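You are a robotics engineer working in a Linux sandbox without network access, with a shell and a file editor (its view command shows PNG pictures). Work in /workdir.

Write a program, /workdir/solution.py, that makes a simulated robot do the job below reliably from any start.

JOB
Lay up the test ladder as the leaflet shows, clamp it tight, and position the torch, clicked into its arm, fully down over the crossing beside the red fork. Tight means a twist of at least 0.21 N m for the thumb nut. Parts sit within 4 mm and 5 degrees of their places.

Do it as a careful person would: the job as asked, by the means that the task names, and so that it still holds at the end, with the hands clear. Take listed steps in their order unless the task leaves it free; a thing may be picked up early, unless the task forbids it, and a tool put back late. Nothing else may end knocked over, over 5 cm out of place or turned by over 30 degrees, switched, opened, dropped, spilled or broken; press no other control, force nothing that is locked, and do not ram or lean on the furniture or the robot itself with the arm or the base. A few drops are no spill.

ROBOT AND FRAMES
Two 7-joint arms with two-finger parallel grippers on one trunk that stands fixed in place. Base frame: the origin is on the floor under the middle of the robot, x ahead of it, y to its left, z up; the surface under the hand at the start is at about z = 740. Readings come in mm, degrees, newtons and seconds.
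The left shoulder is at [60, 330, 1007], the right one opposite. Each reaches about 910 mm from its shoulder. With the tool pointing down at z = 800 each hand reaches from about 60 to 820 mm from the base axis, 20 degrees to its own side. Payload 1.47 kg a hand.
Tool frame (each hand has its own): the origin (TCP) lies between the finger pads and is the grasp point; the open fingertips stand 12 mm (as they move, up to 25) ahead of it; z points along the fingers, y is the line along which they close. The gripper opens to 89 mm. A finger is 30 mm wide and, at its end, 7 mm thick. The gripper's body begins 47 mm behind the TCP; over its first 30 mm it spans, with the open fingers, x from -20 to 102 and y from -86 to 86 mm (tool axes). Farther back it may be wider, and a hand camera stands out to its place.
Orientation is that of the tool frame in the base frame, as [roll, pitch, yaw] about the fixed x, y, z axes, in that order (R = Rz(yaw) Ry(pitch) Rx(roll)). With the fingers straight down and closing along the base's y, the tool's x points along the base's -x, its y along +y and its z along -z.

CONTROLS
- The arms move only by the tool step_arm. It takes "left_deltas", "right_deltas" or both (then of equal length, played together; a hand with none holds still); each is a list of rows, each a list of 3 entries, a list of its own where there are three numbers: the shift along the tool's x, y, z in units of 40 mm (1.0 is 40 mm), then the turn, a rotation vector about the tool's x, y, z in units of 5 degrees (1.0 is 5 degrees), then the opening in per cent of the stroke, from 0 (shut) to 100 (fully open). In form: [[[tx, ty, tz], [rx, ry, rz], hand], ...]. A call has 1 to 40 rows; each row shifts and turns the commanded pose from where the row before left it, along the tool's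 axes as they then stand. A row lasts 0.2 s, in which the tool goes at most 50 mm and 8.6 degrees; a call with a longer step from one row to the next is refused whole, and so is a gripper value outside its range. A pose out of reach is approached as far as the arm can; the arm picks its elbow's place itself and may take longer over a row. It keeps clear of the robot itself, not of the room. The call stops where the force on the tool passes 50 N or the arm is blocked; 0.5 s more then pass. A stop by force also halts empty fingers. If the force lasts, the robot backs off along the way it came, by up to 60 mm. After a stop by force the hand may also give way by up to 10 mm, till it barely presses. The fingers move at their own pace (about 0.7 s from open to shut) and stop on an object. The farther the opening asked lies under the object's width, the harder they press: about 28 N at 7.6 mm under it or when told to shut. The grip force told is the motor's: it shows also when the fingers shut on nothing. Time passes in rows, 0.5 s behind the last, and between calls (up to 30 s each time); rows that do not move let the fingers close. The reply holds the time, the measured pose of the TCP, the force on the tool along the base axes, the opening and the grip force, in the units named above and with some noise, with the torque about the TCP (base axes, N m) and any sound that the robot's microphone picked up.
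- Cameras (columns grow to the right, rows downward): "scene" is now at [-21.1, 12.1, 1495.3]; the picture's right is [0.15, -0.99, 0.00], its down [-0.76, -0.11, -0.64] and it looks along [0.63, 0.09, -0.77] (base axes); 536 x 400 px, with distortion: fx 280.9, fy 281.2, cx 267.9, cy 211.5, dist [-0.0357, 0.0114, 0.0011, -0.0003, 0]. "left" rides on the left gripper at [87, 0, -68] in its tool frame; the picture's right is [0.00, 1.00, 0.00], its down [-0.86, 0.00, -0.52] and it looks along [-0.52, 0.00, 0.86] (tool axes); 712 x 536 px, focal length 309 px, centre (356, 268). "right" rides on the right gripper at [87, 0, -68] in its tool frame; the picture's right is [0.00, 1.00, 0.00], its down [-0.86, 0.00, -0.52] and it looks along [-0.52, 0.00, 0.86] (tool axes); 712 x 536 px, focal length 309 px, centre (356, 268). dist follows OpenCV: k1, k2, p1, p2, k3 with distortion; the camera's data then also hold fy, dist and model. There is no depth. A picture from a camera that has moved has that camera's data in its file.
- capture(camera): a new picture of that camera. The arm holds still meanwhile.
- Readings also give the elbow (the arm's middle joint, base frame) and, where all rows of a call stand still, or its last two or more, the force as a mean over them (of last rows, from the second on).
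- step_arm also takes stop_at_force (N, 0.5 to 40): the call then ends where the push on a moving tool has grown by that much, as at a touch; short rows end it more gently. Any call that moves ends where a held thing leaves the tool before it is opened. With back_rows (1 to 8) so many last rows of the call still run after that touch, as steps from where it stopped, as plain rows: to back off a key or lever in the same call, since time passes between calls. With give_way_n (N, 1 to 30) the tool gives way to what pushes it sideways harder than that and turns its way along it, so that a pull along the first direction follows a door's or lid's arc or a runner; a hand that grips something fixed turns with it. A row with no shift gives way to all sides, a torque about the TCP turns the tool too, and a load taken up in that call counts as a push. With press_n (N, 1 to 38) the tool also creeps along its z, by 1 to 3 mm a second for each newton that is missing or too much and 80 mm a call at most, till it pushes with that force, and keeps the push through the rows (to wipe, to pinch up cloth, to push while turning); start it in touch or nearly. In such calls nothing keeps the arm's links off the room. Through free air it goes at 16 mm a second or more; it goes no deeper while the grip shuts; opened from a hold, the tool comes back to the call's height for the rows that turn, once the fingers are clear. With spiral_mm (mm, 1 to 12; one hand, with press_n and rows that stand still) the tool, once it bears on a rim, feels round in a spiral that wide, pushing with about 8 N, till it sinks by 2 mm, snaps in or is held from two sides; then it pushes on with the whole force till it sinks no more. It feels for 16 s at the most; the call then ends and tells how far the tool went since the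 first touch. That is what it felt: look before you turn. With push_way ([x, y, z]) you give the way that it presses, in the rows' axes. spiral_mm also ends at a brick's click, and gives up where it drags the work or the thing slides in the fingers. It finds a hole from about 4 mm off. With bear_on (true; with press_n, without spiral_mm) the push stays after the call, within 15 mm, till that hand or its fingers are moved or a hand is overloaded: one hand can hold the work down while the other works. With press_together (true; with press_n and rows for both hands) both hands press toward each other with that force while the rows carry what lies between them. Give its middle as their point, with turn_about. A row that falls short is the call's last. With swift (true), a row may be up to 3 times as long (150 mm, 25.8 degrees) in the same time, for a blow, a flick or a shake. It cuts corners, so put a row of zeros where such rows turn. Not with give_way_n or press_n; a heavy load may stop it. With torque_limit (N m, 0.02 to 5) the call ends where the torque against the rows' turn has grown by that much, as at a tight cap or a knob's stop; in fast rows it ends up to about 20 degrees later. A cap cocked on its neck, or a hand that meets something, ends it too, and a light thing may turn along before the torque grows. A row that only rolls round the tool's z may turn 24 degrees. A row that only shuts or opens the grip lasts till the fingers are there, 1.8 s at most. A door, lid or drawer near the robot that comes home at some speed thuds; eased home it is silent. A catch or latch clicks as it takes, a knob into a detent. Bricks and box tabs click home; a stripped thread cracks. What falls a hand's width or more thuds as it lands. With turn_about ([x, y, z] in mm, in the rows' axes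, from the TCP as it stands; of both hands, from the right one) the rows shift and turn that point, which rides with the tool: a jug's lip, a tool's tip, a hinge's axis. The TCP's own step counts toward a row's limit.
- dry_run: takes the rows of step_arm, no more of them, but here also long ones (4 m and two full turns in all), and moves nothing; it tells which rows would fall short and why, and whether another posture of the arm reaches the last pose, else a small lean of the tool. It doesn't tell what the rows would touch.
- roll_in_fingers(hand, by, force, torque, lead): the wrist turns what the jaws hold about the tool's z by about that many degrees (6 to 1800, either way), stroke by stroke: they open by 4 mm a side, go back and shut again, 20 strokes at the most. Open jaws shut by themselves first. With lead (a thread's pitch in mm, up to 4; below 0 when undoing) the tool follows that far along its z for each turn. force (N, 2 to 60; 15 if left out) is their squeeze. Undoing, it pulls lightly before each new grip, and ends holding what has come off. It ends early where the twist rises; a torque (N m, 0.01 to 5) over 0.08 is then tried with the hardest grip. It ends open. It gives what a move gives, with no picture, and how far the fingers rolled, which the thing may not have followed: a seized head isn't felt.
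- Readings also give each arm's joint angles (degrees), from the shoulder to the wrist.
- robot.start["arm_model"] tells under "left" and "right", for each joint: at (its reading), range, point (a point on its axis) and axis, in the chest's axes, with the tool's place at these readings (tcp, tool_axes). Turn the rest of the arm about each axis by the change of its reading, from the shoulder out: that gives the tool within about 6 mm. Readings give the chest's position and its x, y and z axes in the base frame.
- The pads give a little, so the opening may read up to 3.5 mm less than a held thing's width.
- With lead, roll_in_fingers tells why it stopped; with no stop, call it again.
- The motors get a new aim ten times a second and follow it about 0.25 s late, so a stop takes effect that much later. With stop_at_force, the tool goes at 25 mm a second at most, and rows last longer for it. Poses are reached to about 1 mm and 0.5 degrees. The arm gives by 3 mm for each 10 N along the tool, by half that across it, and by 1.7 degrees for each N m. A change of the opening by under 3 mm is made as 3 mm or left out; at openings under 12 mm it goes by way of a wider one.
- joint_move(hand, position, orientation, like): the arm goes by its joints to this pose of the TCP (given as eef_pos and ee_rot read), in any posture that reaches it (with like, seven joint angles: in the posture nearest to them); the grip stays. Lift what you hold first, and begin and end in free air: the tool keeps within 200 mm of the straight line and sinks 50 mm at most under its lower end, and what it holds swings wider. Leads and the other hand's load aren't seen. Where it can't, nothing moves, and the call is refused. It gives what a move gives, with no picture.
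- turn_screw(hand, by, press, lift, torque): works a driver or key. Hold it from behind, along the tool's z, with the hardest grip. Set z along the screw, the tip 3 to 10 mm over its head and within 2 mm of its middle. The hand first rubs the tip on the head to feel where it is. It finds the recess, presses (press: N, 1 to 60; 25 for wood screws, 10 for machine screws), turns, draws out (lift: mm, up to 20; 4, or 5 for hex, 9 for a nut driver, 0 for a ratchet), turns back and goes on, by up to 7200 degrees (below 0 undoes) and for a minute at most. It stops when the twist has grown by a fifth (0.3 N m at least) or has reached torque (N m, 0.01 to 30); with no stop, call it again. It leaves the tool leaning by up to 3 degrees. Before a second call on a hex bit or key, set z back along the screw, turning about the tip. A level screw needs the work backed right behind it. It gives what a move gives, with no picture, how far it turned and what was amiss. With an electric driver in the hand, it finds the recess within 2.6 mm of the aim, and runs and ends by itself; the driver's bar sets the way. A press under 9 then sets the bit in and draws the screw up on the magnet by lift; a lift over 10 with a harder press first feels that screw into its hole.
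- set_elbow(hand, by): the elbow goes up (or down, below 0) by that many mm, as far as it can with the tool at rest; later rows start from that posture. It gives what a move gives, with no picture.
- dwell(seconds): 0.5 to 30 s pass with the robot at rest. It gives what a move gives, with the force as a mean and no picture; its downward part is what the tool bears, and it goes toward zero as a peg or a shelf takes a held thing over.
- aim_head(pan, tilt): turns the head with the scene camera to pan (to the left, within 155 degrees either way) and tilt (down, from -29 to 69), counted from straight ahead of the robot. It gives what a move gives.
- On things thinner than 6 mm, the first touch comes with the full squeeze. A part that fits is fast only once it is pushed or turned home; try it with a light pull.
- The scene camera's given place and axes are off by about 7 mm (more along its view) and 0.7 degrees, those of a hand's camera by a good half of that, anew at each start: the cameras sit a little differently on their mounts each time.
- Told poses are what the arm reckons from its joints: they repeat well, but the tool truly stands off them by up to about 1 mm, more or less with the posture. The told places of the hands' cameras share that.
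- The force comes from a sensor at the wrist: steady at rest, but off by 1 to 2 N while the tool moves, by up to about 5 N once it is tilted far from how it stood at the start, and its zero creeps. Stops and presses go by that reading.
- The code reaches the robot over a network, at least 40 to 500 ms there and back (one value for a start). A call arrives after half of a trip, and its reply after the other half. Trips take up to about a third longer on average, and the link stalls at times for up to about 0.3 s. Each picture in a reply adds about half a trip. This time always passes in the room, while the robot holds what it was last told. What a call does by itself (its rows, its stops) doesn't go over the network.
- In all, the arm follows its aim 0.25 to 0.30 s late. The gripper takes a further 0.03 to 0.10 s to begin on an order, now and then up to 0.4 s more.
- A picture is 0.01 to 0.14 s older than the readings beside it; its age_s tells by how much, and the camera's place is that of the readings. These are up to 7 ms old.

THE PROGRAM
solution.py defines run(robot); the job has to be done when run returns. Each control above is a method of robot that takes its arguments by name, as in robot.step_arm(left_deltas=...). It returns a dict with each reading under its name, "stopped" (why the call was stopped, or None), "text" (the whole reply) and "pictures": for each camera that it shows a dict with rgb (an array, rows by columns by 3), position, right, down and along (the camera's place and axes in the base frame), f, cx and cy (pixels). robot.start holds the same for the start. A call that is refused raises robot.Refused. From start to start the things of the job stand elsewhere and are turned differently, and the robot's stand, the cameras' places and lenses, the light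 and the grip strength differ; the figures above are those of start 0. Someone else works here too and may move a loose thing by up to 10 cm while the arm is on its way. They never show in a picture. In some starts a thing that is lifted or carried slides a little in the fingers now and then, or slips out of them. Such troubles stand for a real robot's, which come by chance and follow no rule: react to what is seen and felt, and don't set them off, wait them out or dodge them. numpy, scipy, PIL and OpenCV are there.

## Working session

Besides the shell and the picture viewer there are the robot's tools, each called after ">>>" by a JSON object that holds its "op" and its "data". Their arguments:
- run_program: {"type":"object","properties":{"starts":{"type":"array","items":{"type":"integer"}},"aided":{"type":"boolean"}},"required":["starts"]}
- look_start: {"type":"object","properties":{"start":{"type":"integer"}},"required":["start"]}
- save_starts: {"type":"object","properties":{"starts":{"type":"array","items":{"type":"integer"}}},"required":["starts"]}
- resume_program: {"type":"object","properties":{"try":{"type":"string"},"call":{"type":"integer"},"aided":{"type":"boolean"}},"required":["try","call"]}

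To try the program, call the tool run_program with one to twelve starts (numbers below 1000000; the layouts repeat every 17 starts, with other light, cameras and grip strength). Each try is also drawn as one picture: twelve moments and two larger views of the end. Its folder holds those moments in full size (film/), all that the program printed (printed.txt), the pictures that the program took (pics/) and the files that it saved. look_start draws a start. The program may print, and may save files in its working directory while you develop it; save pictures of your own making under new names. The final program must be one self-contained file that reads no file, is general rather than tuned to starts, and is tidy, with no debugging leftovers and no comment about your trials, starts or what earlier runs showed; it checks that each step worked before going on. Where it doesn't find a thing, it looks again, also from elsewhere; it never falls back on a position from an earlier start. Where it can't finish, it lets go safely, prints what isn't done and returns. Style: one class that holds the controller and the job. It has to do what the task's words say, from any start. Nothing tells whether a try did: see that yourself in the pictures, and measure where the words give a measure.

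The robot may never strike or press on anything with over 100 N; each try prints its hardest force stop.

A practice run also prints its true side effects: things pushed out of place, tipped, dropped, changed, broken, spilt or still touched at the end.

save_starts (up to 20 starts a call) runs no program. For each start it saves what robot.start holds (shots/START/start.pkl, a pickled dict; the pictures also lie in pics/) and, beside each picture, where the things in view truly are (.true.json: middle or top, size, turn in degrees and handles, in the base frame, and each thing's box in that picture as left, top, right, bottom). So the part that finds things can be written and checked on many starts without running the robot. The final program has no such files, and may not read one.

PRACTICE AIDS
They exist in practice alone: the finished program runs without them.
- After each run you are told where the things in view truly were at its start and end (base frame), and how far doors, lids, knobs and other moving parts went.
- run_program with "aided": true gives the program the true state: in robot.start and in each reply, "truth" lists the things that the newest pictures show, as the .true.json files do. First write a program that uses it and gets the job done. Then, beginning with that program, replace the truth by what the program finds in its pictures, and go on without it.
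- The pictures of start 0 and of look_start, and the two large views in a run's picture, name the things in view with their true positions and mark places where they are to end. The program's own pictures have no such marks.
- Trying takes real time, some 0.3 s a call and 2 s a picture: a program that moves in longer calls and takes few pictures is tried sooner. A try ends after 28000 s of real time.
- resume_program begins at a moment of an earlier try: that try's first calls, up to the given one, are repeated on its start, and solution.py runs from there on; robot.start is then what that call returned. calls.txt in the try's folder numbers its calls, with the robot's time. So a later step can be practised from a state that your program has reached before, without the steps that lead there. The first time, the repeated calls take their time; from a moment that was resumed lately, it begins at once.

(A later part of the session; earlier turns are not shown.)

View /workdir/runs/045_start227/film.png

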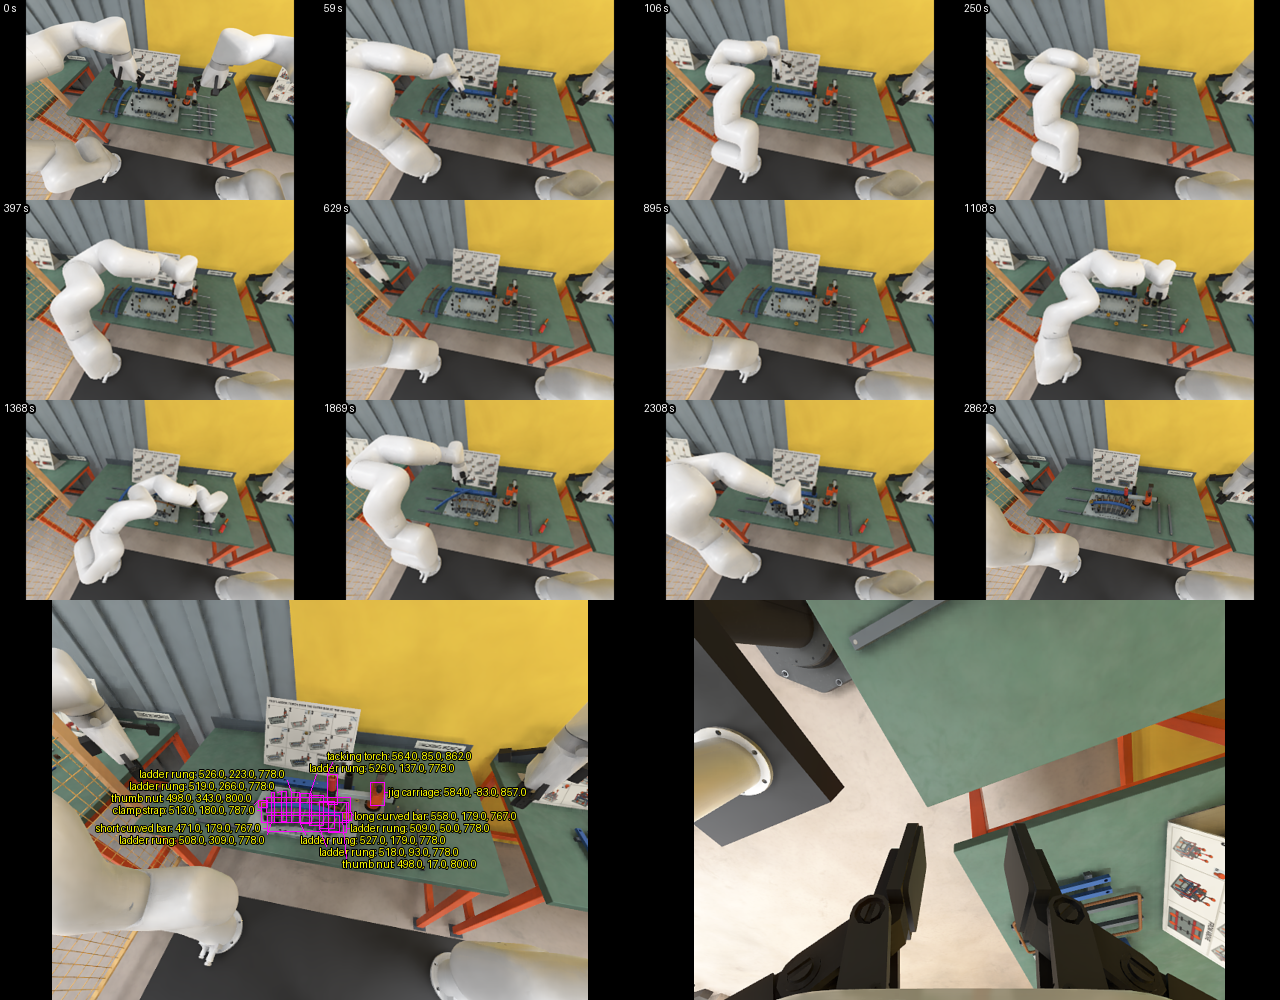

